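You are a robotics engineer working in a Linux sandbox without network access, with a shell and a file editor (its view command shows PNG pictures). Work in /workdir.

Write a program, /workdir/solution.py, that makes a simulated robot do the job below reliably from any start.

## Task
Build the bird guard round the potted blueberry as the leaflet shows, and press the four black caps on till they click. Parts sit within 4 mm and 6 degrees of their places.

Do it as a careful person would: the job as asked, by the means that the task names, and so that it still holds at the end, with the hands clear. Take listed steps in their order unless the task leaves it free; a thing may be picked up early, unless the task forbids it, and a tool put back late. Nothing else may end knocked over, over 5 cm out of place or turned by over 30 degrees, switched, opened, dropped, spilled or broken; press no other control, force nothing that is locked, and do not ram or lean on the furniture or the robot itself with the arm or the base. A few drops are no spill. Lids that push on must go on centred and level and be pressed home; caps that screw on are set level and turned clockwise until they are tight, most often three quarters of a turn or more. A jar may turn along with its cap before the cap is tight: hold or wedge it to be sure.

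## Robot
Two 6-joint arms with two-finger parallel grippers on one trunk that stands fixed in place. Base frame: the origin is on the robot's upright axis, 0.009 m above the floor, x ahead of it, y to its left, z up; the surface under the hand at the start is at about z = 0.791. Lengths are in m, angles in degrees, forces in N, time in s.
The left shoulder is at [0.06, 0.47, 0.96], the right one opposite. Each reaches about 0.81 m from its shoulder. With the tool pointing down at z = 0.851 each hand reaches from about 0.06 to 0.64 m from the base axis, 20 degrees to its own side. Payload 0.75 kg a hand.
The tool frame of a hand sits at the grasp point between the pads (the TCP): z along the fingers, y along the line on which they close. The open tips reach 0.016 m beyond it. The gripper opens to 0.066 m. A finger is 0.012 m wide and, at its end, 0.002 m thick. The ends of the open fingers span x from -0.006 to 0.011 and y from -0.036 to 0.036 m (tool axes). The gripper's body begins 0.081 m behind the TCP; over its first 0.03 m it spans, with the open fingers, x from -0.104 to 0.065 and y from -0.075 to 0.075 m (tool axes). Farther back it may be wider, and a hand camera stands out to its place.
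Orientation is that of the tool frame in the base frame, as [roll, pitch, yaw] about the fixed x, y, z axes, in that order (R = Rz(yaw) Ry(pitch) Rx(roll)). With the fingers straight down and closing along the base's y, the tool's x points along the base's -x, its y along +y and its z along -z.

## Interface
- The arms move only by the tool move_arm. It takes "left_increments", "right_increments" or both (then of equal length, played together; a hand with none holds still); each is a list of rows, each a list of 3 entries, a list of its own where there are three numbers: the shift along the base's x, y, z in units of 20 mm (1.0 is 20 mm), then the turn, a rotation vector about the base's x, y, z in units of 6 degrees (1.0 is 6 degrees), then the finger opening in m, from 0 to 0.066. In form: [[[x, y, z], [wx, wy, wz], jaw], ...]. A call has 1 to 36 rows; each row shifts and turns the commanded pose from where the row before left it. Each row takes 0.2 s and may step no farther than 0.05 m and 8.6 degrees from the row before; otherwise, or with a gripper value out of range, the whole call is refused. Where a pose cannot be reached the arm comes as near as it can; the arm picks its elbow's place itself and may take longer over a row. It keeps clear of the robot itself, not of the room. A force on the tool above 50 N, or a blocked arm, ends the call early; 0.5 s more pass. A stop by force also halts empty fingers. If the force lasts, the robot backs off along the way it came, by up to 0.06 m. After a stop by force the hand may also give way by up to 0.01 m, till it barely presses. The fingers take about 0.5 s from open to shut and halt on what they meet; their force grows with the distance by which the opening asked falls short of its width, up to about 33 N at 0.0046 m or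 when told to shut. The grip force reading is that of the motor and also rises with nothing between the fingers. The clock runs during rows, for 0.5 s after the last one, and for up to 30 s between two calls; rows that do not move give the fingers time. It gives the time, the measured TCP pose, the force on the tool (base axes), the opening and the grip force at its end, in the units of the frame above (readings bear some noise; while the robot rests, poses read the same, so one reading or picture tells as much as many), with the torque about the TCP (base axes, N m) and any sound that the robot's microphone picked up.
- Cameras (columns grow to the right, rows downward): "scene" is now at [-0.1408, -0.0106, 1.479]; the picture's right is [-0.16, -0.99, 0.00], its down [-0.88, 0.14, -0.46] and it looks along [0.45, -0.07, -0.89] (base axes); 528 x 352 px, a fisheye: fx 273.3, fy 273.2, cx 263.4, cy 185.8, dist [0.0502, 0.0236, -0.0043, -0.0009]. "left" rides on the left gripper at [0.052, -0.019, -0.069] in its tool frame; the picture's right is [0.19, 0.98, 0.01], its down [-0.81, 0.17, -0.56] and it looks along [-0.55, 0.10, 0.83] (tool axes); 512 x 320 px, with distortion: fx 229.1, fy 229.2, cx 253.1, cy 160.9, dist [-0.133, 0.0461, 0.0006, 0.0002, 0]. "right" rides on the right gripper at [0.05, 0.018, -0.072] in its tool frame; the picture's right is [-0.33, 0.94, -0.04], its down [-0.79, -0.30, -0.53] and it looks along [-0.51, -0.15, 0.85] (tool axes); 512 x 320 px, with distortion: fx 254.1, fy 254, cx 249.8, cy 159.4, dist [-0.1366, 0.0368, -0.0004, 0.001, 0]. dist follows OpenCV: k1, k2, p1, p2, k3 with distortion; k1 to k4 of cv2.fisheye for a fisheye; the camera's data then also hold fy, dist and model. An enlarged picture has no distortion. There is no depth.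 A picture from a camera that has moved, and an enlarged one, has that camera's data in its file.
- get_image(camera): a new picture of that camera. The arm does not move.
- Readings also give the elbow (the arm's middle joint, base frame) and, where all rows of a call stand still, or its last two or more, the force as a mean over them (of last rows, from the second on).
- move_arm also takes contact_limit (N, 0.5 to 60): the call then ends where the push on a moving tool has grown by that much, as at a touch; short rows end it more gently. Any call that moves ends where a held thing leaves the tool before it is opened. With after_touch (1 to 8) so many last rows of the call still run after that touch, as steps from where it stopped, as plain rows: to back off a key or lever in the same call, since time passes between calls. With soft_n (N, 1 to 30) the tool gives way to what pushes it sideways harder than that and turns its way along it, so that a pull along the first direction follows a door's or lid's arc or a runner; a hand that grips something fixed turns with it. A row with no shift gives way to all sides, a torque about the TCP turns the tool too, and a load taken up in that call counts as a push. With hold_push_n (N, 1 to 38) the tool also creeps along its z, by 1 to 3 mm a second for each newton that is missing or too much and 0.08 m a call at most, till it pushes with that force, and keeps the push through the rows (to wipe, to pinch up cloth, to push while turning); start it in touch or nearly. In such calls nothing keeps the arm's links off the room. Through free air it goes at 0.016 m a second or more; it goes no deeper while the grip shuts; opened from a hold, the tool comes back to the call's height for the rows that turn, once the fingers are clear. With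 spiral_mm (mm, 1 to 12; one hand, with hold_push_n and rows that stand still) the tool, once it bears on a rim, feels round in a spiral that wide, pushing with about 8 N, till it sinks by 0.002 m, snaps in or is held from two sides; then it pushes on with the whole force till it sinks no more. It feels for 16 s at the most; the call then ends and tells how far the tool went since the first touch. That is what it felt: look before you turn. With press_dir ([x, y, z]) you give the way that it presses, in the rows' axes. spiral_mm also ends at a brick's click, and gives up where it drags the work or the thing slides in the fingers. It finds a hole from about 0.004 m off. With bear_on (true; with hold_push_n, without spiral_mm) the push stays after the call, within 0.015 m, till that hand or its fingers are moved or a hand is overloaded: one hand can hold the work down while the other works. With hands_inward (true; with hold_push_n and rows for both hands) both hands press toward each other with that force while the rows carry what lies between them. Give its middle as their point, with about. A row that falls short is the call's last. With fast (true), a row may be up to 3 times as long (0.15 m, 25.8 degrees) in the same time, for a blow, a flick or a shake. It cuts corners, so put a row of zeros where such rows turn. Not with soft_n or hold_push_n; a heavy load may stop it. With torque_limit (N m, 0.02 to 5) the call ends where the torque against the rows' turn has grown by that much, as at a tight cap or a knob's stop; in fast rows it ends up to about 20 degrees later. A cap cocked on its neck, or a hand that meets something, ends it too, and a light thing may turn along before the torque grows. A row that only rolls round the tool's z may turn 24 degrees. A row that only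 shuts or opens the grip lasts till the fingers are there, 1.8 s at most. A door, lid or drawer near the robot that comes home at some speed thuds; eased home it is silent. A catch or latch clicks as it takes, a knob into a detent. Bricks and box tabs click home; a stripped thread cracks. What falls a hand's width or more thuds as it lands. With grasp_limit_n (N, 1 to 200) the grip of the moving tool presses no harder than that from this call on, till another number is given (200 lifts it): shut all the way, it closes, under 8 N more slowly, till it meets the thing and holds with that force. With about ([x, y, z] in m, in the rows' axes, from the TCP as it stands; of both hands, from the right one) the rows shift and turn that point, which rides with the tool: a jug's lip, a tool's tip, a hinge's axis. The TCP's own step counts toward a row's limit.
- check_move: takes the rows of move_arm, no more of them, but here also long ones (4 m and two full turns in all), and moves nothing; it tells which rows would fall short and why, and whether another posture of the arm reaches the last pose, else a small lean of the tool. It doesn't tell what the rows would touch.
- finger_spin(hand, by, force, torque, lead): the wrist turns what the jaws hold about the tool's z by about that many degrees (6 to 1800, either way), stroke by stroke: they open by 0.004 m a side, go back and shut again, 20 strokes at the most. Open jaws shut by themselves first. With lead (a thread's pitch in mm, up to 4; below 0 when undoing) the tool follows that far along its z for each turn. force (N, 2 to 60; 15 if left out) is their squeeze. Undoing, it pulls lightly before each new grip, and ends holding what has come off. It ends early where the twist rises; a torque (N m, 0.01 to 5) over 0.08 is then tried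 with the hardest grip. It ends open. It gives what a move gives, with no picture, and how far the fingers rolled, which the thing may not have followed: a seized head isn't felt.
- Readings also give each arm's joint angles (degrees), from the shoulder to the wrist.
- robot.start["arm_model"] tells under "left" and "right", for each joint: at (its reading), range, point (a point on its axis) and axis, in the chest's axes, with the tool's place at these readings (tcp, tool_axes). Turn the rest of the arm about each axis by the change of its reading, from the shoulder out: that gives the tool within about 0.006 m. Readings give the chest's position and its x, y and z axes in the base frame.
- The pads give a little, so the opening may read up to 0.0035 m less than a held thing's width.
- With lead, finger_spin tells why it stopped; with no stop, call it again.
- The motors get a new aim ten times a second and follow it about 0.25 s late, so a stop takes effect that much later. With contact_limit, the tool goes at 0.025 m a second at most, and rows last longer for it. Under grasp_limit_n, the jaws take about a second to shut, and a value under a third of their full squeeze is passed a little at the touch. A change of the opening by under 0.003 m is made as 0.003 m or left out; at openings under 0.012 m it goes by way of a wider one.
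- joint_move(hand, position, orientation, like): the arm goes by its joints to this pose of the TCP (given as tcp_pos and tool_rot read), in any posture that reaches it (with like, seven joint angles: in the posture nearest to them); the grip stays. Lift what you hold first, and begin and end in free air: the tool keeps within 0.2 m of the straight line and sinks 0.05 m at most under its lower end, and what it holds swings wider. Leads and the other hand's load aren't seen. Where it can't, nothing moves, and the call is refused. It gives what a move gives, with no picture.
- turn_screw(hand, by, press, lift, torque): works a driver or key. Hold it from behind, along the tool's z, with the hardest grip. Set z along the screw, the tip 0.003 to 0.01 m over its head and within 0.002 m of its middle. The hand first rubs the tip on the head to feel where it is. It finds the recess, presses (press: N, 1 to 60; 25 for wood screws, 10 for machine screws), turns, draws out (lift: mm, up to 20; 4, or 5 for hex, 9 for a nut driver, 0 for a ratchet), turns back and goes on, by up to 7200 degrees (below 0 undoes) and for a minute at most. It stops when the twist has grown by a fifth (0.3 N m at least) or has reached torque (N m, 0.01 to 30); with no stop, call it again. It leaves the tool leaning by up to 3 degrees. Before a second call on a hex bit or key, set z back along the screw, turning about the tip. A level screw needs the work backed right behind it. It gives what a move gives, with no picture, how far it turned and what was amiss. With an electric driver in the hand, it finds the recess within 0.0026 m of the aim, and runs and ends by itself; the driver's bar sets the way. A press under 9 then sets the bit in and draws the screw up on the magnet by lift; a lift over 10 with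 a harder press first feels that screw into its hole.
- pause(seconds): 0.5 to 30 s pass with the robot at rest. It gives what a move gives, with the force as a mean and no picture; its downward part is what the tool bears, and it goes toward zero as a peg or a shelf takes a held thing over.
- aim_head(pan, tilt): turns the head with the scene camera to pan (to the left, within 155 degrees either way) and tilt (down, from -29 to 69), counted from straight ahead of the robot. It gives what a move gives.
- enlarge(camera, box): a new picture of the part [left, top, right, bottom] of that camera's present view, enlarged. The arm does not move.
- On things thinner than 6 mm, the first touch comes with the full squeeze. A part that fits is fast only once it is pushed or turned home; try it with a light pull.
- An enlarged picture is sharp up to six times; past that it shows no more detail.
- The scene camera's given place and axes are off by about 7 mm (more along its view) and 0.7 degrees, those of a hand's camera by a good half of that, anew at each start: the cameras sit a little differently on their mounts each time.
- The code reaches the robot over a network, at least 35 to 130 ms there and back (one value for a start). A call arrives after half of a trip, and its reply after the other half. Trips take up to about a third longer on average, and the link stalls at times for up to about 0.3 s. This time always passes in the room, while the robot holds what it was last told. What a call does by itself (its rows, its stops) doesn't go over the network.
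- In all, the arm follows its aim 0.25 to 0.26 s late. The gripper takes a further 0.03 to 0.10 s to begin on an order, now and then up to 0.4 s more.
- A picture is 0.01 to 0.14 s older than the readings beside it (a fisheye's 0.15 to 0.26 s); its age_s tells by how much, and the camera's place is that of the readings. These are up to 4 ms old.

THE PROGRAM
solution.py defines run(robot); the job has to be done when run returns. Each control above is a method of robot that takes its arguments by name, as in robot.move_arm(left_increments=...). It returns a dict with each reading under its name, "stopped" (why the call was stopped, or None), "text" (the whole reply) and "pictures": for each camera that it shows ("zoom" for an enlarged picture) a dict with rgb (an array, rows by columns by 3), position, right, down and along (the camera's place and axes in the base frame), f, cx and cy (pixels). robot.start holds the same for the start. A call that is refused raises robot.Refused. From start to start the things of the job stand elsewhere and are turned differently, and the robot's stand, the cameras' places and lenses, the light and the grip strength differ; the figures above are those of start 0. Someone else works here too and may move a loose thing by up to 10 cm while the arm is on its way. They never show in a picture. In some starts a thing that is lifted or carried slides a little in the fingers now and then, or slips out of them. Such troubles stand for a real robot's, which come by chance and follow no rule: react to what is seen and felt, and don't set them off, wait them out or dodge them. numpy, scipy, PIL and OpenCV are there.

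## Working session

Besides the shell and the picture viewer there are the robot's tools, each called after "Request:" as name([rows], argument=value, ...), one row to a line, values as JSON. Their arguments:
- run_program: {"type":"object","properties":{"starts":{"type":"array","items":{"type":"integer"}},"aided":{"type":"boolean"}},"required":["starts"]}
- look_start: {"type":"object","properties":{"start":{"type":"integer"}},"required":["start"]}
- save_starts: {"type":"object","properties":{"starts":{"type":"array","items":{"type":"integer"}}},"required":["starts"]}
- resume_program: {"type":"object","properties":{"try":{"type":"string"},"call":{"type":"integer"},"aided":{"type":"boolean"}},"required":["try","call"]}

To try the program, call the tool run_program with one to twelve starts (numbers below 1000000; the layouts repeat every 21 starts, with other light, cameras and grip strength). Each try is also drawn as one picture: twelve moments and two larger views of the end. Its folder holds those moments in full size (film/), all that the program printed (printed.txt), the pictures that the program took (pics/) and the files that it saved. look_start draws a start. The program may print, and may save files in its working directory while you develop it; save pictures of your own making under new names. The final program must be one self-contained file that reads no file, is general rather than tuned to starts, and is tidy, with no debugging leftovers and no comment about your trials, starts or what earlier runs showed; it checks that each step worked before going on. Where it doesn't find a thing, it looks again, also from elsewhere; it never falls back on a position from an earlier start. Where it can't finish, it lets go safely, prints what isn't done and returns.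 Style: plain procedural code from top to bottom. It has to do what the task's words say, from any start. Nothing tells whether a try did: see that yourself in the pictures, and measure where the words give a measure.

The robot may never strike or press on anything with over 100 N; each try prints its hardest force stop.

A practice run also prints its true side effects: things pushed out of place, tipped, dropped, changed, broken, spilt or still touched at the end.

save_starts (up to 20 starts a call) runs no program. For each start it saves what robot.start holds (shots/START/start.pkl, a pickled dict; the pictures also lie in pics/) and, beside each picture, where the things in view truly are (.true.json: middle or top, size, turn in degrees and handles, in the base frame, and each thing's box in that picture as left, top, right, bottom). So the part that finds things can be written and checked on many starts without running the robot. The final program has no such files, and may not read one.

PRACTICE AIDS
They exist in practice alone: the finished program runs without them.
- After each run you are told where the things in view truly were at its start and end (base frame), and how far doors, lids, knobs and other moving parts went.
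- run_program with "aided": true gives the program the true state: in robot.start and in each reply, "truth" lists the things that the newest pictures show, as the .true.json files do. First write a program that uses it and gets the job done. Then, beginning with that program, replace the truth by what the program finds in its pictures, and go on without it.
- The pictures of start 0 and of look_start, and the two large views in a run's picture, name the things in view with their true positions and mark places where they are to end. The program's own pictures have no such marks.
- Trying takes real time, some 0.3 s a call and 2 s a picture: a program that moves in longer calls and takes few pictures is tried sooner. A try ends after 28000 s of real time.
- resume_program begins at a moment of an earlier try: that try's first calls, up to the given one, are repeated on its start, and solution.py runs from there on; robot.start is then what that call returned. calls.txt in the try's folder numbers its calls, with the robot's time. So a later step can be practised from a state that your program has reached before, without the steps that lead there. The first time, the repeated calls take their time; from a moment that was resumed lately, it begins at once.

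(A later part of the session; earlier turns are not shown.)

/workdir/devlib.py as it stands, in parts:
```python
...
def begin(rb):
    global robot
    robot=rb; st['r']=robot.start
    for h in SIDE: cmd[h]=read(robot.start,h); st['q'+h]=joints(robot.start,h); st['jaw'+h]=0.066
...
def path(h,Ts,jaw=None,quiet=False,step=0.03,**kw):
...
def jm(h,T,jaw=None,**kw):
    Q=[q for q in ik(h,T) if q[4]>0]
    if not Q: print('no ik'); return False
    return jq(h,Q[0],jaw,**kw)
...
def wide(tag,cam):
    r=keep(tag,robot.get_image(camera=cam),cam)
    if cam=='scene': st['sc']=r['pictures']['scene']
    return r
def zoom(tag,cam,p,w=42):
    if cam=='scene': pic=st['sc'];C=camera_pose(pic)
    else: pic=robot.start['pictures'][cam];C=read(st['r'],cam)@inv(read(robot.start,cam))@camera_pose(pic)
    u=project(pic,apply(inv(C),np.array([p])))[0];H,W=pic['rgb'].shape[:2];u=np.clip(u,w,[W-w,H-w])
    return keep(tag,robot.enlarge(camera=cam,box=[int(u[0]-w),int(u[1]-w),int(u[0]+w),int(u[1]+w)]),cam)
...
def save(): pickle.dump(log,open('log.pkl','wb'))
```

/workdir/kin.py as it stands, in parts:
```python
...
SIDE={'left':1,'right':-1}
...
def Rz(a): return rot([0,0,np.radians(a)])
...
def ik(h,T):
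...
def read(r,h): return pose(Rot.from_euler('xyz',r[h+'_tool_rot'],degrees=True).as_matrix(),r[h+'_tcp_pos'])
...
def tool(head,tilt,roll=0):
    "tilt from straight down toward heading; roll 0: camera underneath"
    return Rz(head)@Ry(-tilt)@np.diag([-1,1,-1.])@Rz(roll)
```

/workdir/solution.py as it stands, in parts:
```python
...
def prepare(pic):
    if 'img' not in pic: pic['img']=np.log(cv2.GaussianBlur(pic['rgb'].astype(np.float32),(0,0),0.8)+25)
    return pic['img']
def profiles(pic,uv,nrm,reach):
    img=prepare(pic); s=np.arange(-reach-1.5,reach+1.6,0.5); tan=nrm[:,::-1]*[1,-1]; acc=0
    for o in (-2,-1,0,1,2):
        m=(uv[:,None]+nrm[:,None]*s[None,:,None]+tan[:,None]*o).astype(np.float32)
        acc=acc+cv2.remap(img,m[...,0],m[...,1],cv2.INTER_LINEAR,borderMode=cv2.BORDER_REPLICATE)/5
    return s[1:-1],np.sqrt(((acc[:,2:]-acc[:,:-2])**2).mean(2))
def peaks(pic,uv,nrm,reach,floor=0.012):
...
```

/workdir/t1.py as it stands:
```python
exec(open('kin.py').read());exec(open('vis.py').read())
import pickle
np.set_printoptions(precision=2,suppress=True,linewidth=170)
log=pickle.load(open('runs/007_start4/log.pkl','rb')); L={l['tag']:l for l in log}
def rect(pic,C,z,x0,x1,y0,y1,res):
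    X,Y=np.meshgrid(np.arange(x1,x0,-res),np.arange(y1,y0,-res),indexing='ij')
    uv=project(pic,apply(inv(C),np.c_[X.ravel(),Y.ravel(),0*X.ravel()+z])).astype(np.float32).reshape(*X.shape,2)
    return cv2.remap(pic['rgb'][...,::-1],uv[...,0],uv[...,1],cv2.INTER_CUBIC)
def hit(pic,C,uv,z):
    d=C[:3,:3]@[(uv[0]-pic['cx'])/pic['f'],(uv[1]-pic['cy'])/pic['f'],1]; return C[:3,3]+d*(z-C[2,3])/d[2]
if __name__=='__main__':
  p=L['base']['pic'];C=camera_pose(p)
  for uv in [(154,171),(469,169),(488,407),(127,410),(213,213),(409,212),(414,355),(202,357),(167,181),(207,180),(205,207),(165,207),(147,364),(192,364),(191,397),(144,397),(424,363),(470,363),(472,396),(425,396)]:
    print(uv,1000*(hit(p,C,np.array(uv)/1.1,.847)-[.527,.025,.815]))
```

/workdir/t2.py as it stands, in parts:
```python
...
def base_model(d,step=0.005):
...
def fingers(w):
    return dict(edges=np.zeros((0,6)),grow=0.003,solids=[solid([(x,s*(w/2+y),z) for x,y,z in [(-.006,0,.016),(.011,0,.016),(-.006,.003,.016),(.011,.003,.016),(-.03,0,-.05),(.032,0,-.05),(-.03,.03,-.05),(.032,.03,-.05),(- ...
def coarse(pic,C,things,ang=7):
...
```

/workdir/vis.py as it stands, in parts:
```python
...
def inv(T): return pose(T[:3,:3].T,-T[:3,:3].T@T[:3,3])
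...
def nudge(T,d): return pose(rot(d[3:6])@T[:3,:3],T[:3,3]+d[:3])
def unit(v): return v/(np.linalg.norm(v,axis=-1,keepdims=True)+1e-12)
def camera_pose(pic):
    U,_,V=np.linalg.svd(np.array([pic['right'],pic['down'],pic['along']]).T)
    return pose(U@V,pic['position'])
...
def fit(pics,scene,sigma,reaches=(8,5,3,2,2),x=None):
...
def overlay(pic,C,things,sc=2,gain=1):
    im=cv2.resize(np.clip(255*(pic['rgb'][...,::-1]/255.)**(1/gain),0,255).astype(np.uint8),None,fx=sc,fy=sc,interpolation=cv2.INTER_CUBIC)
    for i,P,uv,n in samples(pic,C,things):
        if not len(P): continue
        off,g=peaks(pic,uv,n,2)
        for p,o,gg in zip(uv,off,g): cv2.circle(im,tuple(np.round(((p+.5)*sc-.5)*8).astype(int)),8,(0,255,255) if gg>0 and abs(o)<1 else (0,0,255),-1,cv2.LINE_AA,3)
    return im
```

Request:
run_program(starts=[4], aided=true)

```text
start 4: the program ran to its end; ended at 75 s after 113 calls; force stops 0; side effects: none; picture: runs/008_start4/film.png
truly, at the start (base frame, m): grooved post middle [0.601, 0.34, 0.91], turned 90.0 degrees; mesh panel middle [0.604, 0.223, 0.886], turned -90.0 degrees; grooved post middle [0.53, 0.34, 0.91], turned 90.0 degrees; mesh panel middle [0.555, 0.223, 0.886], turned -90.0 degrees; grooved post middle [0.459, 0.34, 0.91], turned -86.0 degrees; mesh panel middle [0.506, 0.222, 0.886], turned -90.0 degrees; grooved post middle [0.388, 0.339, 0.91], turned 90.0 degrees; mesh panel middle [0.457, 0.222, 0.886], turned -90.0 degrees; little saucer middle [0.39, -0.113, 0.824], turned -90.0 degrees; potted blueberry middle [0.389, -0.221, 0.89], turned -90.0 degrees; mesh roof middle [0.542, -0.221, 0.831], turned -90.0 degrees; bird scarer middle [0.56, -0.097, 0.852], turned -90.0 degrees; post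 cap middle [0.456, 0.407, 0.814], turned -64.0 degrees; post cap middle [0.43, 0.387, 0.814], turned 175.0 degrees; guard board middle [0.489, 0.025, 0.819], turned -90.0 degrees; guard base middle [0.527, 0.025, 0.831], turned -90.0 degrees
truly, at the end (base frame, m): grooved post middle [0.601, 0.34, 0.91], turned 90.0 degrees; mesh panel middle [0.604, 0.223, 0.886], turned -90.0 degrees; grooved post middle [0.53, 0.34, 0.91], turned 90.0 degrees; mesh panel middle [0.555, 0.223, 0.886], turned -90.0 degrees; grooved post middle [0.459, 0.34, 0.91], turned -86.0 degrees; mesh panel middle [0.506, 0.222, 0.886], turned -90.0 degrees; grooved post middle [0.388, 0.339, 0.91], turned 90.0 degrees; mesh panel middle [0.457, 0.222, 0.886], turned -90.0 degrees; little saucer middle [0.39, -0.113, 0.824], turned -90.0 degrees; potted blueberry middle [0.389, -0.221, 0.89], turned -90.0 degrees; mesh roof middle [0.542, -0.221, 0.831], turned -90.0 degrees; bird scarer middle [0.56, -0.097, 0.852], turned -90.0 degrees; post cap middle [0.456, 0.407, 0.814], turned -64.0 degrees; post cap middle [0.66, 0.245, 0.815], turned -146.0 degrees; post cap middle [0.714, 0.328, 0.815], turned -171.0 degrees; post cap middle [0.43, 0.387, 0.814], turned 175.0 degrees
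truly, parts that move: small spray bottle trigger turns from 0 (shut) to 20 (open) degrees: -0 at the start, -0 to -0 on the way, -0 at the end
0.  1022.8] err [-1.  -0.  -7.2] dq [-0.2  0.8 -0.1  1.1  0.4 -1. ] F [0.3, 0.8, -4.2] w 0.066 None wall 0.5
right 59.9 p [ 371.8  -70.5 1019. ] err [-1.1  0.9 -7.2] dq [-0.2  0.8 -0.1  1.2  0.2 -1. ] F [1.4, 0.7, -4.3] w 0.066 None wall 0.5
right 60.9 p [ 374.6  -66.4 1022.2] err [-1.9 -0.7 -5.8] dq [-0.2  0.8 -0.4  1.2  1.  -0.9] F [0.2, 0.1, -0.9] w 0.066 None wall 0.6
right 61.9 p [ 378.6  -60.6 1024.3] err [-1.4 -0.6 -5.7] dq [-0.2  0.8 -0.4  1.   1.  -0.9] F [1.5, 1.5, -1.5] w 0.066 None wall 0.5
right 62.9 p [ 381.7  -55.  1026.7] err [-1.8 -0.6 -5.5] dq [-0.2  0.8 -0.5  1.2  1.1 -1.1] F [2.9, 3.6, -1.1] w 0.066 None wall 0.5
right 63.8 p [ 385.8  -48.2 1029.5] err [-1.   0.6 -5.2] dq [-0.2  0.8 -0.5  1.2  0.7 -1.1] F [5.4, 8.4, 1.3] w 0.066 None wall 0.5
right 64.6 p [ 383.   -52.9 1027.6] err [-0.5  1.5 -4.6] dq [-0.2  0.8 -0.5  1.2  0.3 -0.9] F [0.3, 1.4, -2.8] w 0.066 None wall 0.5
right 65.5 p [ 379.7  -58.9 1025.2] err [-0.3  1.1 -4.8] dq [-0.3  0.8 -0.5  1.2  0.3 -1.2] F [1.9, 2.7, -1.6] w 0.066 None wall 0.5
right 66.4 p [ 377.   -64.  1023.7] err [ 0.5  1.7 -4.3] dq [-0.3  0.8 -0.5  1.2  0.1 -1. ] F [3.3, 6.1, 0.0] w 0.066 None wall 0.5
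right 67.2 p [ 379.7  -60.4 1025.1] err [-0.3 -0.4 -4.9] dq [-0.3  0.8 -0.5  1.   0.8 -0.9] F [4.1, 6.0, 0.6] w 0.066 None wall 0.6
right 68.1 p [ 380.   -60.1 1025.2] err [ 0.  -0.1 -4.8] dq [-0.3  0.8 -0.5  1.   0.7 -1.2] F [1.9, 2.8, -1.3] w 0.066 None wall 0.5
right 69.0 p [ 380.3  -59.9 1025.4] err [ 0.3  0.1 -4.6] dq [-0.3  0.8 -0.5  1.   0.6 -0.6] F [2.6, 4.0, -0.7] w 0.066 None wall 0.6
right 69.9 p [ 380.   -59.8 1025.3] err [ 0.   0.2 -4.7] dq [-0.3  0.8 -0.5  1.1  0.6 -0.7] F [8.6, 10.6, 3.8] w 0.066 None wall 0.5
right 70.7 p [ 379.8  -59.6 1025.2] err [-0.2  0.4 -4.8] dq [-0.3  0.8 -0.5  1.2  0.6 -0.9] F [7.6, 11.4, 3.0] w 0.066 None wall 0.5
right 71.6 p [ 379.7  -59.7 1025.1] err [-0.3  0.3 -4.9] dq [-0.3  0.8 -0.5  1.2  0.6 -0.8] F [8.4, 10.3, 3.4] w 0.066 None wall 0.5
right 72.5 p [ 379.3  -59.4 1025. ] err [-0.7  0.6 -5. ] dq [-0.3  0.8 -0.5  1.3  0.6 -1.3] F [0.9, 1.3, -2.7] w 0.066 None wall 0.6
right 73.4 p [ 379.7  -59.5 1024.7] err [-0.3  0.5 -5.3] dq [-0.3  0.8 -0.4  1.2  0.5 -1.4] F [9.3, 12.5, 4.3] w 0.066 None wall 0.5
right 74.2 p [ 379.3  -59.9 1024.5] err [-0.7  0.1 -5.5] dq [-0.3  0.8 -0.4  1.2  0.6 -1.4] F [0.4, 0.1, -3.8] w 0.066 None wall 0.5
right 75.1 p [ 379.5  -59.9 1024.6] err [-0.5  0.1 -5.4] dq [-0.3  0.8 -0.4  1.1  0.6 -0.7] F [0.5, 0.9, -2.8] w 0.066 None wall 0.5
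```

```bash
cd /workdir; R=$(ls -d runs/* | tail -1); cat $R/printed.txt | sed 's/  */ /g; s/right //; s/None//' | cut -c1-170
```

```text
left 1.4 p [ 300. 500.5 1101.8] err [0. 0.5 1.8] dq [-0.1 0.2 -0.5 -0.1 0.6 0. ] F [7.0, 0.4, 5.2] w 0.066  wall 0.8
5.4 p [ 297.5 -498.1 1105.3] err [-2.5 1.9 5.3] dq [-0.6 -0.1 -1. 1.1 1.5 -0.3] F [-5.9, -0.1, -6.5] w 0.066  wall 2.2
12.5 p [ 377. -33.5 1049.2] err [-3. -3.5 -0.8] dq [-0.4 -0.5 0.4 1.7 0.7 -1.8] F [-6.7, -9.4, -2.7] w 0.0  wall 3.4
14.5 p [398.1 -1.2 853.2] err [-1.9 -1.2 5.2] dq [-0.2 -0.8 0.4 2.7 0. -3. ] F [1.5, 2.3, 5.0] w 0.0  wall 1.5
15.8 p [405.4 -3.6 848.8] err [-4.6 -3.6 0.8] dq [-0.1 -0.9 1.3 2.2 -0.3 -2.6] F [-8.1, -10.4, 2.1] w 0.0  wall 0.8
[([0.489, 0.025, 0.819], -90.0, 0), ([0.527, 0.025, 0.831], -90.0, 0)]
17.1 p [411.8 -3.6 848.5] err [-4.2 -3.6 0.5] dq [-0.2 -0.9 1.3 2.4 -0.4 -2.8] F [-8.1, -10.9, 1.8] w 0.0  wall 0.7
18.3 p [417.6 -3.8 849.3] err [-4.4 -3.8 1.3] dq [-0.2 -1. 1.3 2.3 -0.4 -2.7] F [-7.5, -11.0, 2.1] w 0.0  wall 0.7
[([0.489, 0.025, 0.819], -90.0, 0), ([0.527, 0.025, 0.831], -90.0, 0)]
19.5 p [422.6 -3.5 848.9] err [-5.4 -3.5 0.9] dq [-0.1 -1. 1.5 2.3 -0.6 -2.6] F [-8.1, -12.0, 1.4] w 0.0  wall 0.7
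20.7 p [428.6 -2.9 848. ] err [-5.4 -2.9 0. ] dq [-0.1 -0.8 1.3 2.2 -0.4 -2.5] F [-9.1, -11.9, 2.3] w 0.0  wall 1.0
[([0.489, 0.025, 0.819], -90.0, 0), ([0.527, 0.026, 0.831], -90.0, 0)]
21.8 p [430.8 0.3 848. ] err [-9.2 0.3 0. ] dq [ 0.4 -0.8 1.2 2.4 -0.3 -2.6] F [-10.8, -11.7, 2.3] w 0.0  wall 2.0
22.9 p [435. 1.1 848.4] err [-11. 1.1 0.4] dq [ 0.6 -0.9 1.4 2.2 -0.3 -2.4] F [-10.6, -11.6, 2.0] w 0.0  wall 2.5
[([0.489, 0.025, 0.819], -90.0, 0), ([0.533, 0.027, 0.831], -90.0, 0)]
24.2 p [440.3 1.7 849.1] err [-11.7 1.7 1.1] dq [ 0.6 -1.1 1.5 2.3 -0.4 -2.5] F [-10.6, -12.6, 2.1] w 0.0  wall 2.5
25.4 p [447. 2. 849.] err [-11. 2. 1.] dq [ 0.6 -0.9 1.3 2.4 -0.4 -2.6] F [-10.4, -11.6, 3.2] w 0.0  wall 2.6
[([0.489, 0.025, 0.819], -90.0, 0), ([0.545, 0.029, 0.831], -90.0, 0)]
28.0 p [ 380.2 -30. 1035.5] err [ 0.2 0. -14.5] dq [-0.5 1.2 0.3 1.7 -0. -1.7] F [0.1, 1.7, -6.2] w 0.066  wall 2.2
[([0.489, 0.025, 0.819], -90.0, 0), ([0.556, 0.023, 0.831], -86.0, 0)]
29.5 p [ 378.6 -62.3 1031. ] err [-1.4 -2.3 1. ] dq [-0.3 -0.6 0.7 1. -0.3 -1.1] F [-9.8, -11.2, -4.8] w 0.066  wall 0.8
[55.24 19.68 71.2 -8.87 71.11 26.78]
30.3 p [ 371.1 -56.9 1030.6] err [-0.2 -3.5 0.6] dq [-0.5 -0.6 0.7 1.1 -0.3 -1. ] F [-7.9, -11.0, -4.6] w 0.066  wall 0.7
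31.1 p [ 373.5 -57.6 1031.3] err [-2.2 -0.9 1.3] dq [-0.2 -0.2 -0.1 1.1 0.5 -1.2] F [-8.8, -11.2, -5.0] w 0.066  wall 0.5
32.0 p [ 379.1 -61.9 1031.3] err [-0.9 -1.9 1.3] dq [-0.4 -0.2 -0.1 1.2 0.5 -1.4] F [-6.6, -10.0, -4.5] w 0.066  wall 0.5
32.8 p [ 381.8 -63.6 1031.4] err [-2.5 -0.2 1.4] dq [-0.1 -0.1 -0.2 1.1 0.6 -1.2] F [-2.3, -3.7, 0.7] w 0.066  wall 0.4
33.7 p [ 386.3 -67.4 1031.2] err [-2.2 -0.6 1.2] dq [-0.2 -0.1 -0.3 1.2 0.7 -1. ] F [-8.8, -11.8, -5.4] w 0.066  wall 0.5
34.5 p [ 383. -64.8 1031.3] err [-1.3 -1.4 1.3] dq [-0.3 -0.1 -0.2 1. 0.7 -0.8] F [-3.2, -5.4, -1.7] w 0.066  wall 0.4
35.4 p [ 379.3 -62.1 1031.5] err [-0.7 -2.1 1.5] dq [-0.3 -0.1 -0.2 0.9 0.7 -0.7] F [-5.4, -7.6, -3.0] w 0.066  wall 0.5
36.4 p [ 375.3 -58.5 1031.4] err [-0.4 -1.8 1.4] dq [-0.4 0. -0.4 1.1 0.7 -0.9] F [-3.7, -6.0, -0.8] w 0.066  wall 0.5
37.2 p [ 378. -60.3 1031.3] err [-2. -0.3 1.3] dq [-0.2 0. -0.4 1.1 0.7 -1. ] F [-6.3, -9.7, -4.9] w 0.066  wall 0.5
38.1 p [ 379.3 -58.8 1017.3] err [-1.9 -0.5 5.5] dq [-0.2 -0.4 -0.5 1.2 0.7 -1. ] F [-2.6, -3.4, 1.8] w 0.066  wall 0.5
38.9 p [ 379.3 -58.7 1017.2] err [-1.4 0.4 -3.7] dq [-0.2 0.6 -0.5 1.2 0.7 -1.1] F [5.0, 7.2, 1.5] w 0.066  wall 0.5
39.6 p [ 379. -59.1 1017.3] err [ -1. 0.9 -12.7] dq [-0.2 1.6 -0.5 1.2 0.8 -1.1] F [2.3, 3.4, -6.0] w 0.066  wall 0.5
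40.4 p [ 378.7 -60.6 1027.4] err [ -0.6 0.5 -11.7] dq [-0.2 1.4 -0.4 1. 0.8 -1.1] F [4.9, 6.2, -1.4] w 0.066  wall 0.8
41.2 p [ 378.1 -61.3 1036.8] err [ -0.3 1. -11.3] dq [-0.3 1.5 -0.5 1.1 0.8 -1.1] F [3.6, 6.2, -1.7] w 0.066  wall 0.5
42.0 p [ 378.9 -60.9 1037.2] err [-0.4 0.2 -1.9] dq [-0.3 0.4 -0.6 1.2 0.7 -1.1] F [0.2, 1.0, -0.1] w 0.066  wall 0.5
42.7 p [ 379.3 -60.4 1034.8] err [-0.7 -0.4 4.8] dq [-0.3 -0.3 -0.6 1.1 0.6 -1.1] F [-1.7, -1.9, 3.2] w 0.066  wall 0.5
43.5 p [ 380.1 -59.6 1026.1] err [-0.6 -0.5 5.2] dq [-0.3 -0.3 -0.6 1.1 0.5 -1. ] F [-2.1, -3.1, 1.5] w 0.066  wall 0.5
44.3 p [ 380.2 -59.7 1024.4] err [ 0.2 0.3 -5.6] dq [-0.3 0.8 -0.3 1.1 0.4 -0.9] F [8.0, 11.7, 4.0] w 0.066  wall 0.5
45.1 p [ 376.8 -64.7 1013.4] err [ 0.8 1. -4.1] dq [-0.3 0.7 -0.5 1. 0.3 -0.9] F [8.8, 11.6, 2.1] w 0.066  wall 0.5
45.9 p [ 376.1 -65.4 1013. ] err [ -2. -2.6 -10.7] dq [-0.3 0.7 0.5 1. 0.5 -0.9] F [0.5, 0.2, -3.7] w 0.066  wall 0.7
46.6 p [ 378.5 -61.8 1020.5] err [-1.5 -1.8 -9.5] dq [-0.3 0.8 0.3 1.1 0.5 -0.9] F [-1.0, -2.2, -4.4] w 0.066  wall 0.5
47.4 p [ 380.5 -58.5 1027.6] err [-1.4 -1.2 -8.7] dq [-0.3 0.8 0.1 1.1 0.5 -0.9] F [-0.8, -1.9, -4.4] w 0.066  wall 0.5
48.2 p [ 383.1 -55.1 1035.4] err [-0.6 -0.4 -7.3] dq [-0.3 0.8 -0.2 1.1 0.6 -1. ] F [-1.0, -4.0, -7.1] w 0.066  wall 0.5
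49.0 p [ 382.7 -55.5 1034.7] err [ 0.8 1.8 -1.6] dq [-0.3 0.8 -1.1 1.1 0.7 -0.9] F [5.7, 8.4, 3.1] w 0.066  wall 0.5
49.7 p [ 380. -59.3 1024.6] err [ 0. 0.7 -5.4] dq [-0.3 0.8 -0.4 1. 0.3 -0.8] F [8.8, 12.9, 3.8] w 0.066  wall 0.5
50.5 p [ 378.5 -61.2 1021.1] err [ 0.4 1.6 -2.6] dq [-0.2 0.7 -0.8 1. 0.5 -0.7] F [5.2, 7.5, 1.4] w 0.066  wall 0.5
51.3 p [ 378. -61.1 1021. ] err [-2. -1.1 -9. ] dq [-0.2 0.8 0.2 1. 0.5 -0.7] F [0.2, 0.5, -3.3] w 0.066  wall 0.7
52.1 p [ 368.4 -53.8 1020.6] err [-0.8 -1.2 -7.8] dq [-0.2 0.8 0. 0.7 0.6 -0.6] F [5.1, 7.0, 0.1] w 0.066  wall 0.5
53.0 p [ 372.6 -56.2 1021.2] err [-2. 0.1 -7.9] dq [-0.2 0.8 0. 1.4 0.5 -0.7] F [3.9, 6.7, -0.8] w 0.066  wall 0.6
53.9 p [ 378.2 -60.2 1022.5] err [-1.8 -0.2 -7.5] dq [-0.2 0.8 -0.1 1.2 0.6 -0.7] F [3.2, 5.8, -0.4] w 0.066  wall 0.5
54.7 p [ 383.5 -64.1 1023.7] err [-1.8 -0.4 -7.4] dq [-0.2 0.8 -0.1 1.2 0.5 -1. ] F [3.1, 3.5, -2.2] w 0.066  wall 0.5
55.6 p [ 388.8 -67.2 1024.7] err [-1.9 0.2 -7.8] dq [-0.2 0.8 -0.1 1.3 0.5 -1. ] F [0.8, 2.4, -2.6] w 0.066  wall 0.5
56.5 p [ 384.9 -63.8 1023.9] err [-0.4 -0.1 -7.2] dq [-0.2 0.8 -0.1 0.9 0.2 -1. ] F [8.0, 12.7, 4.4] w 0.066  wall 0.5
57.3 p [ 379.4 -60.1 1022.6] err [-0.6 -0.1 -7.4] dq [-0.2 0.8 -0.1 0.9 0.4 -1. ] F [3.2, 6.7, 0.0] w 0.066  wall 0.5
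58.1 p [ 373.5 -56.3 1021.9] err [-1.1 -0. -7.2] dq [-0.2 0.8 -0.1 1.1 0.4 -1. ] F [5.1, 9.8, 1.4] w 0.066  wall 0.5
59.0 p [ 379. -60. 1022.8] err [-1. -0. -7.2] dq [-0.2 0.8 -0.1 1.1 0.4 -1. ] F [0.3, 0.8, -4.2] w 0.066  wall 0.5
59.9 p [ 371.8 -70.5 1019. ] err [-1.1 0.9 -7.2] dq [-0.2 0.8 -0.1 1.2 0.2 -1. ] F [1.4, 0.7, -4.3] w 0.066  wall 0.5
60.9 p [ 374.6 -66.4 1022.2] err [-1.9 -0.7 -5.8] dq [-0.2 0.8 -0.4 1.2 1. -0.9] F [0.2, 0.1, -0.9] w 0.066  wall 0.6
61.9 p [ 378.6 -60.6 1024.3] err [-1.4 -0.6 -5.7] dq [-0.2 0.8 -0.4 1. 1. -0.9] F [1.5, 1.5, -1.5] w 0.066  wall 0.5
62.9 p [ 381.7 -55. 1026.7] err [-1.8 -0.6 -5.5] dq [-0.2 0.8 -0.5 1.2 1.1 -1.1] F [2.9, 3.6, -1.1] w 0.066  wall 0.5
63.8 p [ 385.8 -48.2 1029.5] err [-1. 0.6 -5.2] dq [-0.2 0.8 -0.5 1.2 0.7 -1.1] F [5.4, 8.4, 1.3] w 0.066  wall 0.5
64.6 p [ 383. -52.9 1027.6] err [-0.5 1.5 -4.6] dq [-0.2 0.8 -0.5 1.2 0.3 -0.9] F [0.3, 1.4, -2.8] w 0.066  wall 0.5
65.5 p [ 379.7 -58.9 1025.2] err [-0.3 1.1 -4.8] dq [-0.3 0.8 -0.5 1.2 0.3 -1.2] F [1.9, 2.7, -1.6] w 0.066  wall 0.5
66.4 p [ 377. -64. 1023.7] err [ 0.5 1.7 -4.3] dq [-0.3 0.8 -0.5 1.2 0.1 -1. ] F [3.3, 6.1, 0.0] w 0.066  wall 0.5
67.2 p [ 379.7 -60.4 1025.1] err [-0.3 -0.4 -4.9] dq [-0.3 0.8 -0.5 1. 0.8 -0.9] F [4.1, 6.0, 0.6] w 0.066  wall 0.6
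68.1 p [ 380. -60.1 1025.2] err [ 0. -0.1 -4.8] dq [-0.3 0.8 -0.5 1. 0.7 -1.2] F [1.9, 2.8, -1.3] w 0.066  wall 0.5
69.0 p [ 380.3 -59.9 1025.4] err [ 0.3 0.1 -4.6] dq [-0.3 0.8 -0.5 1. 0.6 -0.6] F [2.6, 4.0, -0.7] w 0.066  wall 0.6
69.9 p [ 380. -59.8 1025.3] err [ 0. 0.2 -4.7] dq [-0.3 0.8 -0.5 1.1 0.6 -0.7] F [8.6, 10.6, 3.8] w 0.066  wall 0.5
70.7 p [ 379.8 -59.6 1025.2] err [-0.2 0.4 -4.8] dq [-0.3 0.8 -0.5 1.2 0.6 -0.9] F [7.6, 11.4, 3.0] w 0.066  wall 0.5
71.6 p [ 379.7 -59.7 1025.1] err [-0.3 0.3 -4.9] dq [-0.3 0.8 -0.5 1.2 0.6 -0.8] F [8.4, 10.3, 3.4] w 0.066  wall 0.5
72.5 p [ 379.3 -59.4 1025. ] err [-0.7 0.6 -5. ] dq [-0.3 0.8 -0.5 1.3 0.6 -1.3] F [0.9, 1.3, -2.7] w 0.066  wall 0.6
73.4 p [ 379.7 -59.5 1024.7] err [-0.3 0.5 -5.3] dq [-0.3 0.8 -0.4 1.2 0.5 -1.4] F [9.3, 12.5, 4.3] w 0.066  wall 0.5
74.2 p [ 379.3 -59.9 1024.5] err [-0.7 0.1 -5.5] dq [-0.3 0.8 -0.4 1.2 0.6 -1.4] F [0.4, 0.1, -3.8] w 0.066  wall 0.5
75.1 p [ 379.5 -59.9 1024.6] err [-0.5 0.1 -5.4] dq [-0.3 0.8 -0.4 1.1 0.6 -0.7] F [0.5, 0.9, -2.8] w 0.066  wall 0.5
```

```bash
cd /workdir
sed -i "s/pic\['img'\]=np.log(cv2.GaussianBlur(pic\['rgb'\].astype(np.float32),(0,0),0.8)+25)/pic['img']=cv2.GaussianBlur(pic['rgb'].astype(np.float32),(0,0),0.7)+25/; s/return s\[1:-1\],np.sqrt(((acc\[:,2:\]-acc\[:,:-2\])\*\*2).mean(2))/return s[1:-1],np.sqrt((((acc[:,2:]-acc[:,:-2])\/acc.mean(1,keepdims=True))**2).mean(2))/" vis.py
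sed -i "s/img=cv2.GaussianBlur(prepare(pic),(0,0),1.5)/img=cv2.GaussianBlur(np.log(prepare(pic)),(0,0),1.5*pic['f']\/250)/" t2.py
cat > t3.py <<'EOF'
exec(open('t2.py').read().rsplit("if __name__",1)[0])
log2=pickle.load(open('runs/008_start4/log.pkl','rb'))
B2=pose(Rz(4),[.556,.023,.815])
D0=np.array([90.7,54.5,70.6,11.8,32,6,32,39.5,6])/1000
M0=base_model(D0);C1=None;views=[]
for l in log2:
    if not l['tag'].startswith('id'): continue
    h='right';p=l['pic'];C=camera_pose(p);T=read(l['state'],h);X=inv(T)@C;Fg=fingers(.066)
    C1=coarse(p,C,[(M0,B2,1),(Fg,T,0)]) if C1 is None else C@Er
    sc=lambda x:[(nudge(C1,x),[(M0,B2,1),(Fg,nudge(C1,x)@inv(X),0)])]
    x,info=fit([p],sc,[.02]*3+[.06]*3,(10,6,4,3,2,2)); Er=inv(C)@nudge(C1,x)
    T1=nudge(C1,x)@inv(X); q=ik(h,T)[0]
    print(l['tag'],'%.2f %.2f'%(info['share'],info['rms']),'dp',(1000*(T1-T)[:3,3]).round(1),'dq',ik(h,T1)[0]-q,'%.1f'%q[int(l['tag'][2])])
    views.append((p,sc(x)[0]))
print(p['rgb'].shape,p['f'])
cv2.imwrite('v/a.png',overlay(p,*sc(x)[0],sc=2))
EOF
python3 t3.py
```

```text
id0 0.95 0.39 dp [-2.2  5.4 -0.2] dq [-0.28 -1.1   2.1   2.13 -3.61  0.98] 55.9
id0 0.95 0.39 dp [-2.2  5.1 -0.3] dq [-0.31 -1.16  2.22  2.14 -3.67  0.94] 55.6
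id0 0.95 0.41 dp [-1.9  4.9 -0.8] dq [-0.35 -1.22  2.4   2.17 -3.85  0.86] 54.8
id0 0.93 0.42 dp [-1.9  4.8 -1. ] dq [-0.39 -1.28  2.55  2.24 -4.01  0.79] 54.5
id0 0.94 0.39 dp [-1.6  4.4 -0.6] dq [-0.44 -1.3   2.51  2.26 -3.92  0.72] 53.8
id0 0.93 0.41 dp [-1.8  4.5 -0.9] dq [-0.42 -1.32  2.59  2.24 -4.    0.75] 54.3
id0 0.94 0.42 dp [-1.6  4.9 -1.3] dq [-0.38 -1.22  2.52  2.17 -4.03  0.83] 54.9
id0 0.95 0.40 dp [-2.   5.1 -0.3] dq [-0.34 -1.17  2.23  2.19 -3.69  0.84] 55.4
id0 0.95 0.42 dp [-1.7  4.8 -0.9] dq [-0.39 -1.25  2.49  2.2  -3.95  0.83] 55.0
id3 0.95 0.39 dp [-2.   5.4  0.1] dq [-0.26 -1.1   2.12  2.12 -3.61  0.89] -4.3
id3 0.94 0.38 dp [-2.5  5.4  0.3] dq [-0.27 -1.16  2.14  2.23 -3.57  0.91] -5.5
id3 0.95 0.41 dp [-2.1  5.2 -0.9] dq [-0.31 -1.16  2.33  2.15 -3.81  0.92] -7.7
id3 0.93 0.41 dp [-1.9  4.5 -1. ] dq [-0.42 -1.29  2.49  2.24 -3.89  0.84] -9.8
id3 0.94 0.41 dp [-1.7  3.9 -1.3] dq [-0.52 -1.38  2.64  2.33 -4.01  0.71] -11.6
id3 0.93 0.42 dp [-1.8  4.6 -1.1] dq [-0.42 -1.26  2.46  2.23 -3.9   0.81] -10.0
id3 0.94 0.42 dp [-2.1  5.1 -0.1] dq [-0.3  -1.15  2.15  2.1  -3.58  0.92] -8.0
id3 0.95 0.38 dp [-2.   5.2  0.1] dq [-0.3  -1.16  2.17  2.15 -3.63  0.89] -5.9
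id3 0.96 0.41 dp [-1.8  4.7 -0.6] dq [-0.39 -1.25  2.42  2.2  -3.86  0.8 ] -7.7
id4 0.94 0.41 dp [-2.   4.6 -1.8] dq [-0.43 -1.4   2.76  2.29 -4.15  0.72] 75.3
id4 0.93 0.41 dp [-1.8  4.2 -1.6] dq [-0.48 -1.39  2.76  2.32 -4.11  0.67] 73.9
id4 0.94 0.41 dp [-2.   4.9 -1. ] dq [-0.33 -1.23  2.45  2.13 -3.91  0.85] 71.9
id4 0.95 0.39 dp [-1.8  4.6 -0. ] dq [-0.4  -1.23  2.32  2.24 -3.74  0.75] 70.2
id4 0.95 0.39 dp [-1.7  5.1  0.2] dq [-0.32 -1.1   2.16  2.11 -3.7   0.92] 67.7
id4 0.95 0.41 dp [-1.7  4.7 -0.1] dq [-0.38 -1.19  2.3   2.19 -3.76  0.83] 69.4
id4 0.96 0.41 dp [-2.   5.1 -0.4] dq [-0.32 -1.17  2.27  2.16 -3.74  0.88] 71.4
id4 0.93 0.41 dp [-1.8  4.6 -0.9] dq [-0.4  -1.32  2.54  2.22 -3.95  0.78] 73.2
id4 0.95 0.41 dp [-2.   4.8 -0.5] dq [-0.36 -1.24  2.38  2.2  -3.79  0.8 ] 71.8
id5 0.94 0.40 dp [-1.6  4.7 -0.9] dq [-0.42 -1.26  2.5   2.25 -3.99  0.73] 29.6
id5 0.95 0.42 dp [-1.9  5.  -0.9] dq [-0.35 -1.24  2.48  2.17 -3.96  0.84] 28.2
id5 0.95 0.41 dp [-1.8  5.2 -0.8] dq [-0.33 -1.17  2.35  2.15 -3.86  0.93] 26.2
id5 0.96 0.42 dp [-1.8  4.7 -0.2] dq [-0.4  -1.25  2.34  2.27 -3.77  0.73] 24.0
id5 0.95 0.42 dp [-1.9  5.1 -0.5] dq [-0.33 -1.15  2.24  2.13 -3.71  0.89] 22.1
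id5 0.95 0.41 dp [-1.9  5.4 -0.4] dq [-0.31 -1.09  2.14  2.16 -3.66  0.81] 23.6
id5 0.95 0.41 dp [-1.8  5.2 -0.6] dq [-0.34 -1.15  2.26  2.17 -3.75  0.86] 25.5
id5 0.94 0.40 dp [-2.1  4.8 -0.7] dq [-0.32 -1.24  2.42  2.13 -3.81  0.94] 27.5
id5 0.95 0.41 dp [-1.8  4.7 -0.5] dq [-0.39 -1.24  2.38  2.22 -3.82  0.78] 26.2
(320, 512, 3) 359.1
```

View /workdir/v/a.png

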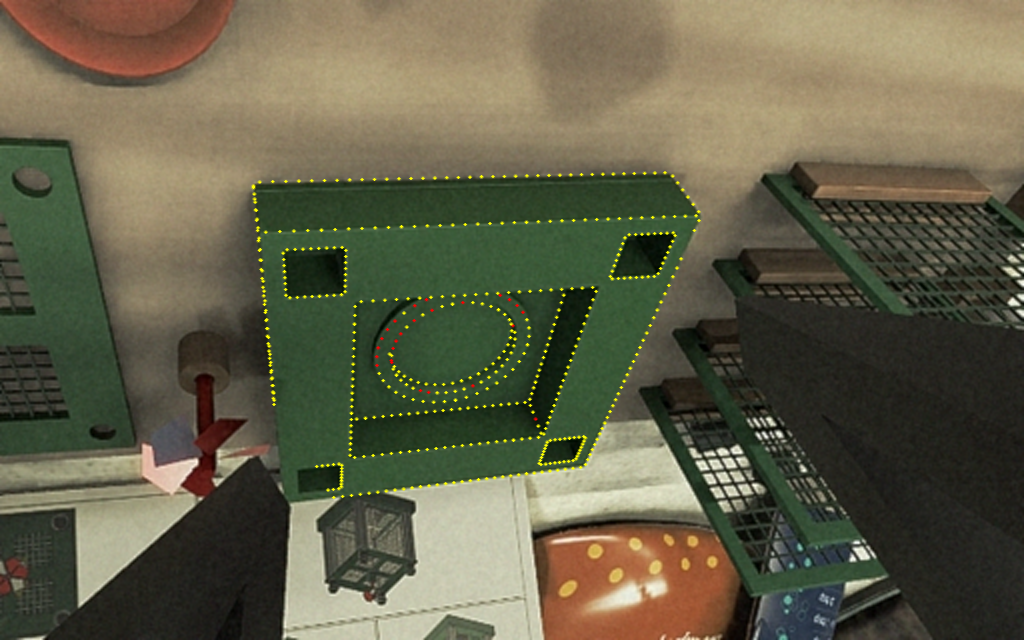

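```bash
cd /workdir && python3 -c "
exec(open('kin.py').read());exec(open('vis.py').read())
import pickle,os
np.set_printoptions(precision=3,suppress=True,linewidth=170)
for s in sorted(map(int,os.listdir('shots')))[:14]:
    d=pickle.load(open(f'shots/{s}/start.pkl','rb')); o=[]
    for h in SIDE:
        p=d['pictures'][h];X=inv(read(d,h))@camera_pose(p); o+=[(X[:3,3]*1000).round(),X[:3,2].round(2),X[0,0].round(2),p['f'],p['rgb'].shape[:2]]
    print(s,*o,d['pictures']['scene']['f'])
"
cat > exp3.py <<'EOF'
def lookpose(h,p,head,tilt,roll,dist):
    X=inv(read(robot.start,h))@camera_pose(robot.start['pictures'][h]); R=tool(head,tilt,roll)
    return pose(R,np.array(p)-R@(X[:3,3]+dist*unit(np.array([-.25,0,.97]))))
def run(robot):
    begin(robot)
    for h in SIDE: path(h,[pose(tool(0,0),[0.3,0.5*SIDE[h],1.1])])
    robot.aim_head(pan=0,tilt=45); wide('wide','scene')
    B=[.527,.025,.84]; zoom('base','scene',B,40)
    for h in SIDE:
        s=SIDE[h]
        for i,(hd,ti,ro,d) in enumerate([(-45,35,0,.36),(-10,20,0,.32),(-90,20,0,.32),(-45,40,70,.36),(-45,55,140,.4),(0,70,160,.4),(-45,15,0,.3),(-45,40,-70,.36),(-45,55,-140,.4),(-80,60,-150,.42),(-20,35,0,.25 if h=='right' else .33)]):
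            T=lookpose(h,B,hd*s,ti,ro*s,d)
            if T[2,3]<1.03 and (h=='left' or abs(ro)>10): T[2,3]=1.03+(0.03 if abs(ro)>100 else 0)
            if jm(h,T): zoom(f'cal',h,B,100)
        if h=='left':
            for tag,p,hd,ti,d,w in [('posttop',[.388,.339,.99],-20,20,.16,40),('posttop2',[.388,.339,.99],-70,50,.16,40),('cap',[.44,.4,.815],-40,10,.3,35),('pantop',[.457,.26,.95],-30,25,.2,70),('cap2',[.68,.28,.815],-20,40,.4,50)]:
                if jm(h,lookpose(h,p,hd,ti,0,d)): wide(tag+'w',h); zoom(tag,h,p,w)
        else:
            for tag,p,hd,ti,d,w in [('scarer',[.56,-.097,.86],30,35,.25,50),('roof',[.542,-.221,.83],40,10,.28,90),('saucer',[.39,-.113,.824],40,10,.28,45),('pot',[.389,-.221,.87],80,45,.3,80)]:
                if jm(h,lookpose(h,p,hd,ti,0,d)): wide(tag+'w',h); zoom(tag,h,p,w)
        jm(h,pose(tool(0,0),[0.3,0.5*SIDE[h],1.1]))
    h='left'
    for i,(hd,ti,ro,w) in enumerate([(-90,50,0,.066),(-90,50,0,.02),(-90,50,-90,.02),(-90,50,-90,.066),(-90,50,90,.004),(-45,0,0,.004)]):
        T=pose(tool(hd,ti,ro),[.3,.0,1.1])
        if jm(h,T,w): zoom('grip%d'%i,'scene',T[:3,3]-.07*T[:3,2],70)
    wide('arm','scene')
    save()
EOF
cat kin.py vis.py devlib.py exp3.py > solution.py
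```

```text
0 [ 50. -18. -68.] [-0.55  0.1   0.83] 0.19 229.1 (320, 512) [ 50.  17. -71.] [-0.51 -0.15  0.85] -0.33 254.1 (320, 512) 273.3
1 [ 52. -12. -66.] [-0.55  0.17  0.82] 0.26 264.6 (320, 512) [ 54.  16. -70.] [-0.55 -0.17  0.81] -0.23 215.1 (320, 512) 278.4
2 [ 50.  -9. -66.] [-0.6   0.16  0.78] 0.26 236.4 (320, 512) [ 52.  13. -69.] [-0.61 -0.17  0.77] -0.22 240.5 (320, 512) 253.4
3 [ 44. -15. -67.] [-0.57  0.14  0.81] 0.3 265.5 (320, 512) [ 54.  19. -70.] [-0.6  -0.13  0.79] -0.17 220.5 (320, 512) 283.5
4 [ 47.  -7. -67.] [-0.53  0.12  0.84] 0.19 222.7 (320, 512) [ 56.   9. -70.] [-0.54 -0.16  0.83] -0.35 256.7 (320, 512) 251.3
5 [ 51. -12. -68.] [-0.65  0.11  0.75] 0.2 221.9 (320, 512) [ 49.  11. -68.] [-0.62 -0.11  0.78] -0.15 254.7 (320, 512) 254.4
6 [ 52.  -7. -67.] [-0.65  0.1   0.75] 0.22 233.5 (320, 512) [ 49.   7. -67.] [-0.63 -0.11  0.77] -0.25 278.4 (320, 512) 259.4
7 [ 51. -12. -71.] [-0.54  0.2   0.82] 0.34 244.8 (320, 512) [ 47.  11. -65.] [-0.58 -0.14  0.8 ] -0.24 247.8 (320, 512) 256.9
9 [ 49. -18. -72.] [-0.6   0.16  0.79] 0.19 235.2 (320, 512) [ 50.  14. -69.] [-0.54 -0.09  0.84] -0.29 269.9 (320, 512) 264.1
12 [ 48. -14. -71.] [-0.52  0.13  0.85] 0.21 271.6 (320, 512) [ 51.  18. -66.] [-0.59 -0.15  0.79] -0.24 257.7 (320, 512) 277.3
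13 [ 49. -14. -70.] [-0.52  0.11  0.85] 0.25 248.2 (320, 512) [ 46.  15. -67.] [-0.61 -0.22  0.76] -0.29 251.2 (320, 512) 277.2
14 [ 47.  -9. -70.] [-0.61  0.13  0.78] 0.22 257.7 (320, 512) [ 52.   9. -70.] [-0.58 -0.1   0.81] -0.27 255.6 (320, 512) 272.6
15 [ 47. -17. -68.] [-0.64  0.14  0.75] 0.2 262.8 (320, 512) [ 53.  13. -67.] [-0.55 -0.16  0.82] -0.34 253.8 (320, 512) 251.5
16 [ 51. -14. -69.] [-0.57  0.14  0.81] 0.2 269.6 (320, 512) [ 50.  16. -67.] [-0.62 -0.11  0.78] -0.18 225.6 (320, 512) 265.0
```

Request:
run_program(starts=[4], aided=true)

```text
start 4: the program ran to its end; ended at 146 s after 80 calls; force stops 0; side effects: none; picture: runs/009_start4/film.png
truly, at the start (base frame, m): grooved post middle [0.601, 0.34, 0.91], turned 90.0 degrees; mesh panel middle [0.604, 0.223, 0.886], turned -90.0 degrees; grooved post middle [0.53, 0.34, 0.91], turned 90.0 degrees; mesh panel middle [0.555, 0.223, 0.886], turned -90.0 degrees; grooved post middle [0.459, 0.34, 0.91], turned -86.0 degrees; mesh panel middle [0.506, 0.222, 0.886], turned -90.0 degrees; grooved post middle [0.388, 0.339, 0.91], turned 90.0 degrees; mesh panel middle [0.457, 0.222, 0.886], turned -90.0 degrees; little saucer middle [0.39, -0.113, 0.824], turned -90.0 degrees; potted blueberry middle [0.389, -0.221, 0.89], turned -90.0 degrees; mesh roof middle [0.542, -0.221, 0.831], turned -90.0 degrees; bird scarer middle [0.56, -0.097, 0.852], turned -90.0 degrees; post cap middle [0.456, 0.407, 0.814], turned -64.0 degrees; post cap middle [0.43, 0.387, 0.814], turned 175.0 degrees; guard board middle [0.489, 0.025, 0.819], turned -90.0 degrees; guard base middle [0.527, 0.025, 0.831], turned -90.0 degrees
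truly, at the end (base frame, m): grooved post middle [0.601, 0.34, 0.91], turned 90.0 degrees; mesh panel middle [0.604, 0.223, 0.886], turned -90.0 degrees; grooved post middle [0.53, 0.34, 0.91], turned 90.0 degrees; mesh panel middle [0.555, 0.223, 0.886], turned -90.0 degrees; grooved post middle [0.459, 0.34, 0.91], turned -86.0 degrees; mesh panel middle [0.506, 0.222, 0.886], turned -90.0 degrees; grooved post middle [0.388, 0.339, 0.91], turned 90.0 degrees; mesh panel middle [0.457, 0.222, 0.886], turned -90.0 degrees; little saucer middle [0.39, -0.113, 0.824], turned -90.0 degrees; potted blueberry middle [0.389, -0.221, 0.89], turned -90.0 degrees; mesh roof middle [0.542, -0.221, 0.831], turned -90.0 degrees; bird scarer middle [0.56, -0.097, 0.852], turned -90.0 degrees; post cap middle [0.66, 0.245, 0.815], turned -146.0 degrees; post cap middle [0.714, 0.328, 0.815], turned -171.0 degrees; sown clay pot middle [0.501, -0.502, 0.848], turned -128.0 degrees; guard board middle [0.489, 0.025, 0.819], turned -90.0 degrees
truly, parts that move: small spray bottle trigger turns from 0 (shut) to 20 (open) degrees: -0 at the start, -0 to -0 on the way, -0 at the end
.3  0.2] F [10.2, -3.3, 2.1] w 0.066 None wall 1.0
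left 73.2 p [ 301.7  499.4 1096.5] err [ 1.7 -0.6 -3.5] dq [-0.2  0.6  0.2  0.4 -0.2 -0.3] F [0.7, -0.2, -6.1] w 0.066 None wall 1.7
right 78.2 p [ 396.3 -115.5 1049.6] err [-4.3 -1.8  0.6] dq [-0.4 -0.2 -0.2  1.9  1.5 -1.6] F [-6.6, -7.8, -2.8] w 0.066 None wall 3.4
no ik
no ik
right 82.0 p [ 422.4 -126.8 1051.7] err [-0.6  1.2  0.3] dq [-0.2  1.1 -2.4  1.2  3.6 -1. ] F [3.0, 4.8, 1.7] w 0.066 None wall 2.6
right 85.7 p [ 375.4 -158.1 1052.4] err [ 1.3  0.1 -1.7] dq [ 0.3  1.  -2.2 -2.9  4.1  2.9] F [7.7, 8.2, 1.9] w 0.066 None wall 2.1
right 89.8 p [ 241.5   18.3 1060. ] err [-2.2  0.1 -0. ] dq [ 0.   0.6 -2.   1.9  1.1 -3. ] F [1.7, -14.8, -2.5] w 0.066 None wall 2.4
no ik
right 100.0 p [ 368.5  -90.7 1035.6] err [-0.8  1.4 -5.3] dq [ 0.4  0.7  0.  -0.8 -0.   0.2] F [7.0, 9.8, -0.4] w 0.066 None wall 6.1
no ik
right 103.7 p [ 448.1 -239.5 1047. ] err [-0.1 -1.4  5.8] dq [ 0.3 -1.1 -0.2 -1.2 -0.9  1.6] F [-1.0, 0.0, 2.8] w 0.066 None wall 2.0
right 108.2 p [426.9 -21.8 977. ] err [-5.4 -3.1 -0.5] dq [-0.1 -0.9  1.2  1.7 -0.2 -1. ] F [-6.4, -11.4, 0.2] w 0.066 None wall 2.5
right 110.2 p [ 474.4 -157.2  989.7] err [ 0.  -0.7 -7.8] dq [-0.5  1.  -0.7  1.9  1.1 -2. ] F [11.7, 10.0, 0.1] w 0.066 None wall 1.4
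right 112.7 p [ 508.4 -260.5 1027.8] err [-2.1 -1.7  2. ] dq [-0.6  0.1 -0.4  1.4  1.1 -0.7] F [-14.0, -5.6, -5.4] w 0.066 None wall 1.4
right 115.5 p [ 358.6 -150.3 1015.4] err [ 0.1  0.5 -4.4] dq [-0.6  1.3 -1.2  1.5  1.4 -1. ] F [10.0, 10.4, 2.5] w 0.066 None wall 1.4
right 120.8 p [ 369.  -389.6 1014.8] err [ 0.8 -0.4  2. ] dq [ 0.1  1.3 -1.9 -0.9  2.2  1.2] F [9.7, -1.4, -1.3] w 0.066 None wall 3.1
right 125.5 p [ 299.9 -499.3 1101.8] err [-0.1  0.7  1.8] dq [-1.2  0.8 -0.9  1.6  1.4 -1.2] F [2.2, -0.5, -6.7] w 0.066 None wall 2.7
left 131.1 p [ 298.5    2.7 1092.8] err [-1.5  2.7 -7.2] dq [-0.2  0.1  1.1  0.4  0.2 -0.4] F [-6.2, 8.6, -3.2] w 0.066 None wall 3.2
left 132.3 p [ 299.1    1.4 1094. ] err [-0.9  1.4 -6. ] dq [-0.2  0.1  1.   0.8 -0.2 -0.9] F [-3.0, 4.1, -0.4] w 0.0197 None wall 0.7
left 137.0 p [ 299.1    1.1 1094.2] err [-0.9  1.1 -5.8] dq [ 0.3  0.1  0.5 -1.2 -0.2  1.3] F [-2.5, 2.9, -1.4] w 0.0197 None wall 2.6
left 138.2 p [ 299.8    0.5 1094.9] err [-0.2  0.5 -5.1] dq [ 0.4  0.1  0.5 -1.3 -0.6  1.6] F [-1.8, 1.1, -0.6] w 0.0653 None wall 0.6
left 146.1 p [ 299.3    1.  1095.2] err [-0.7  1.  -4.8] dq [-0.3  0.8 -0.6  0.1  1.8  0.2] F [-6.8, 6.9, -3.9] w 0.0048 None wall 4.4
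no ik
```

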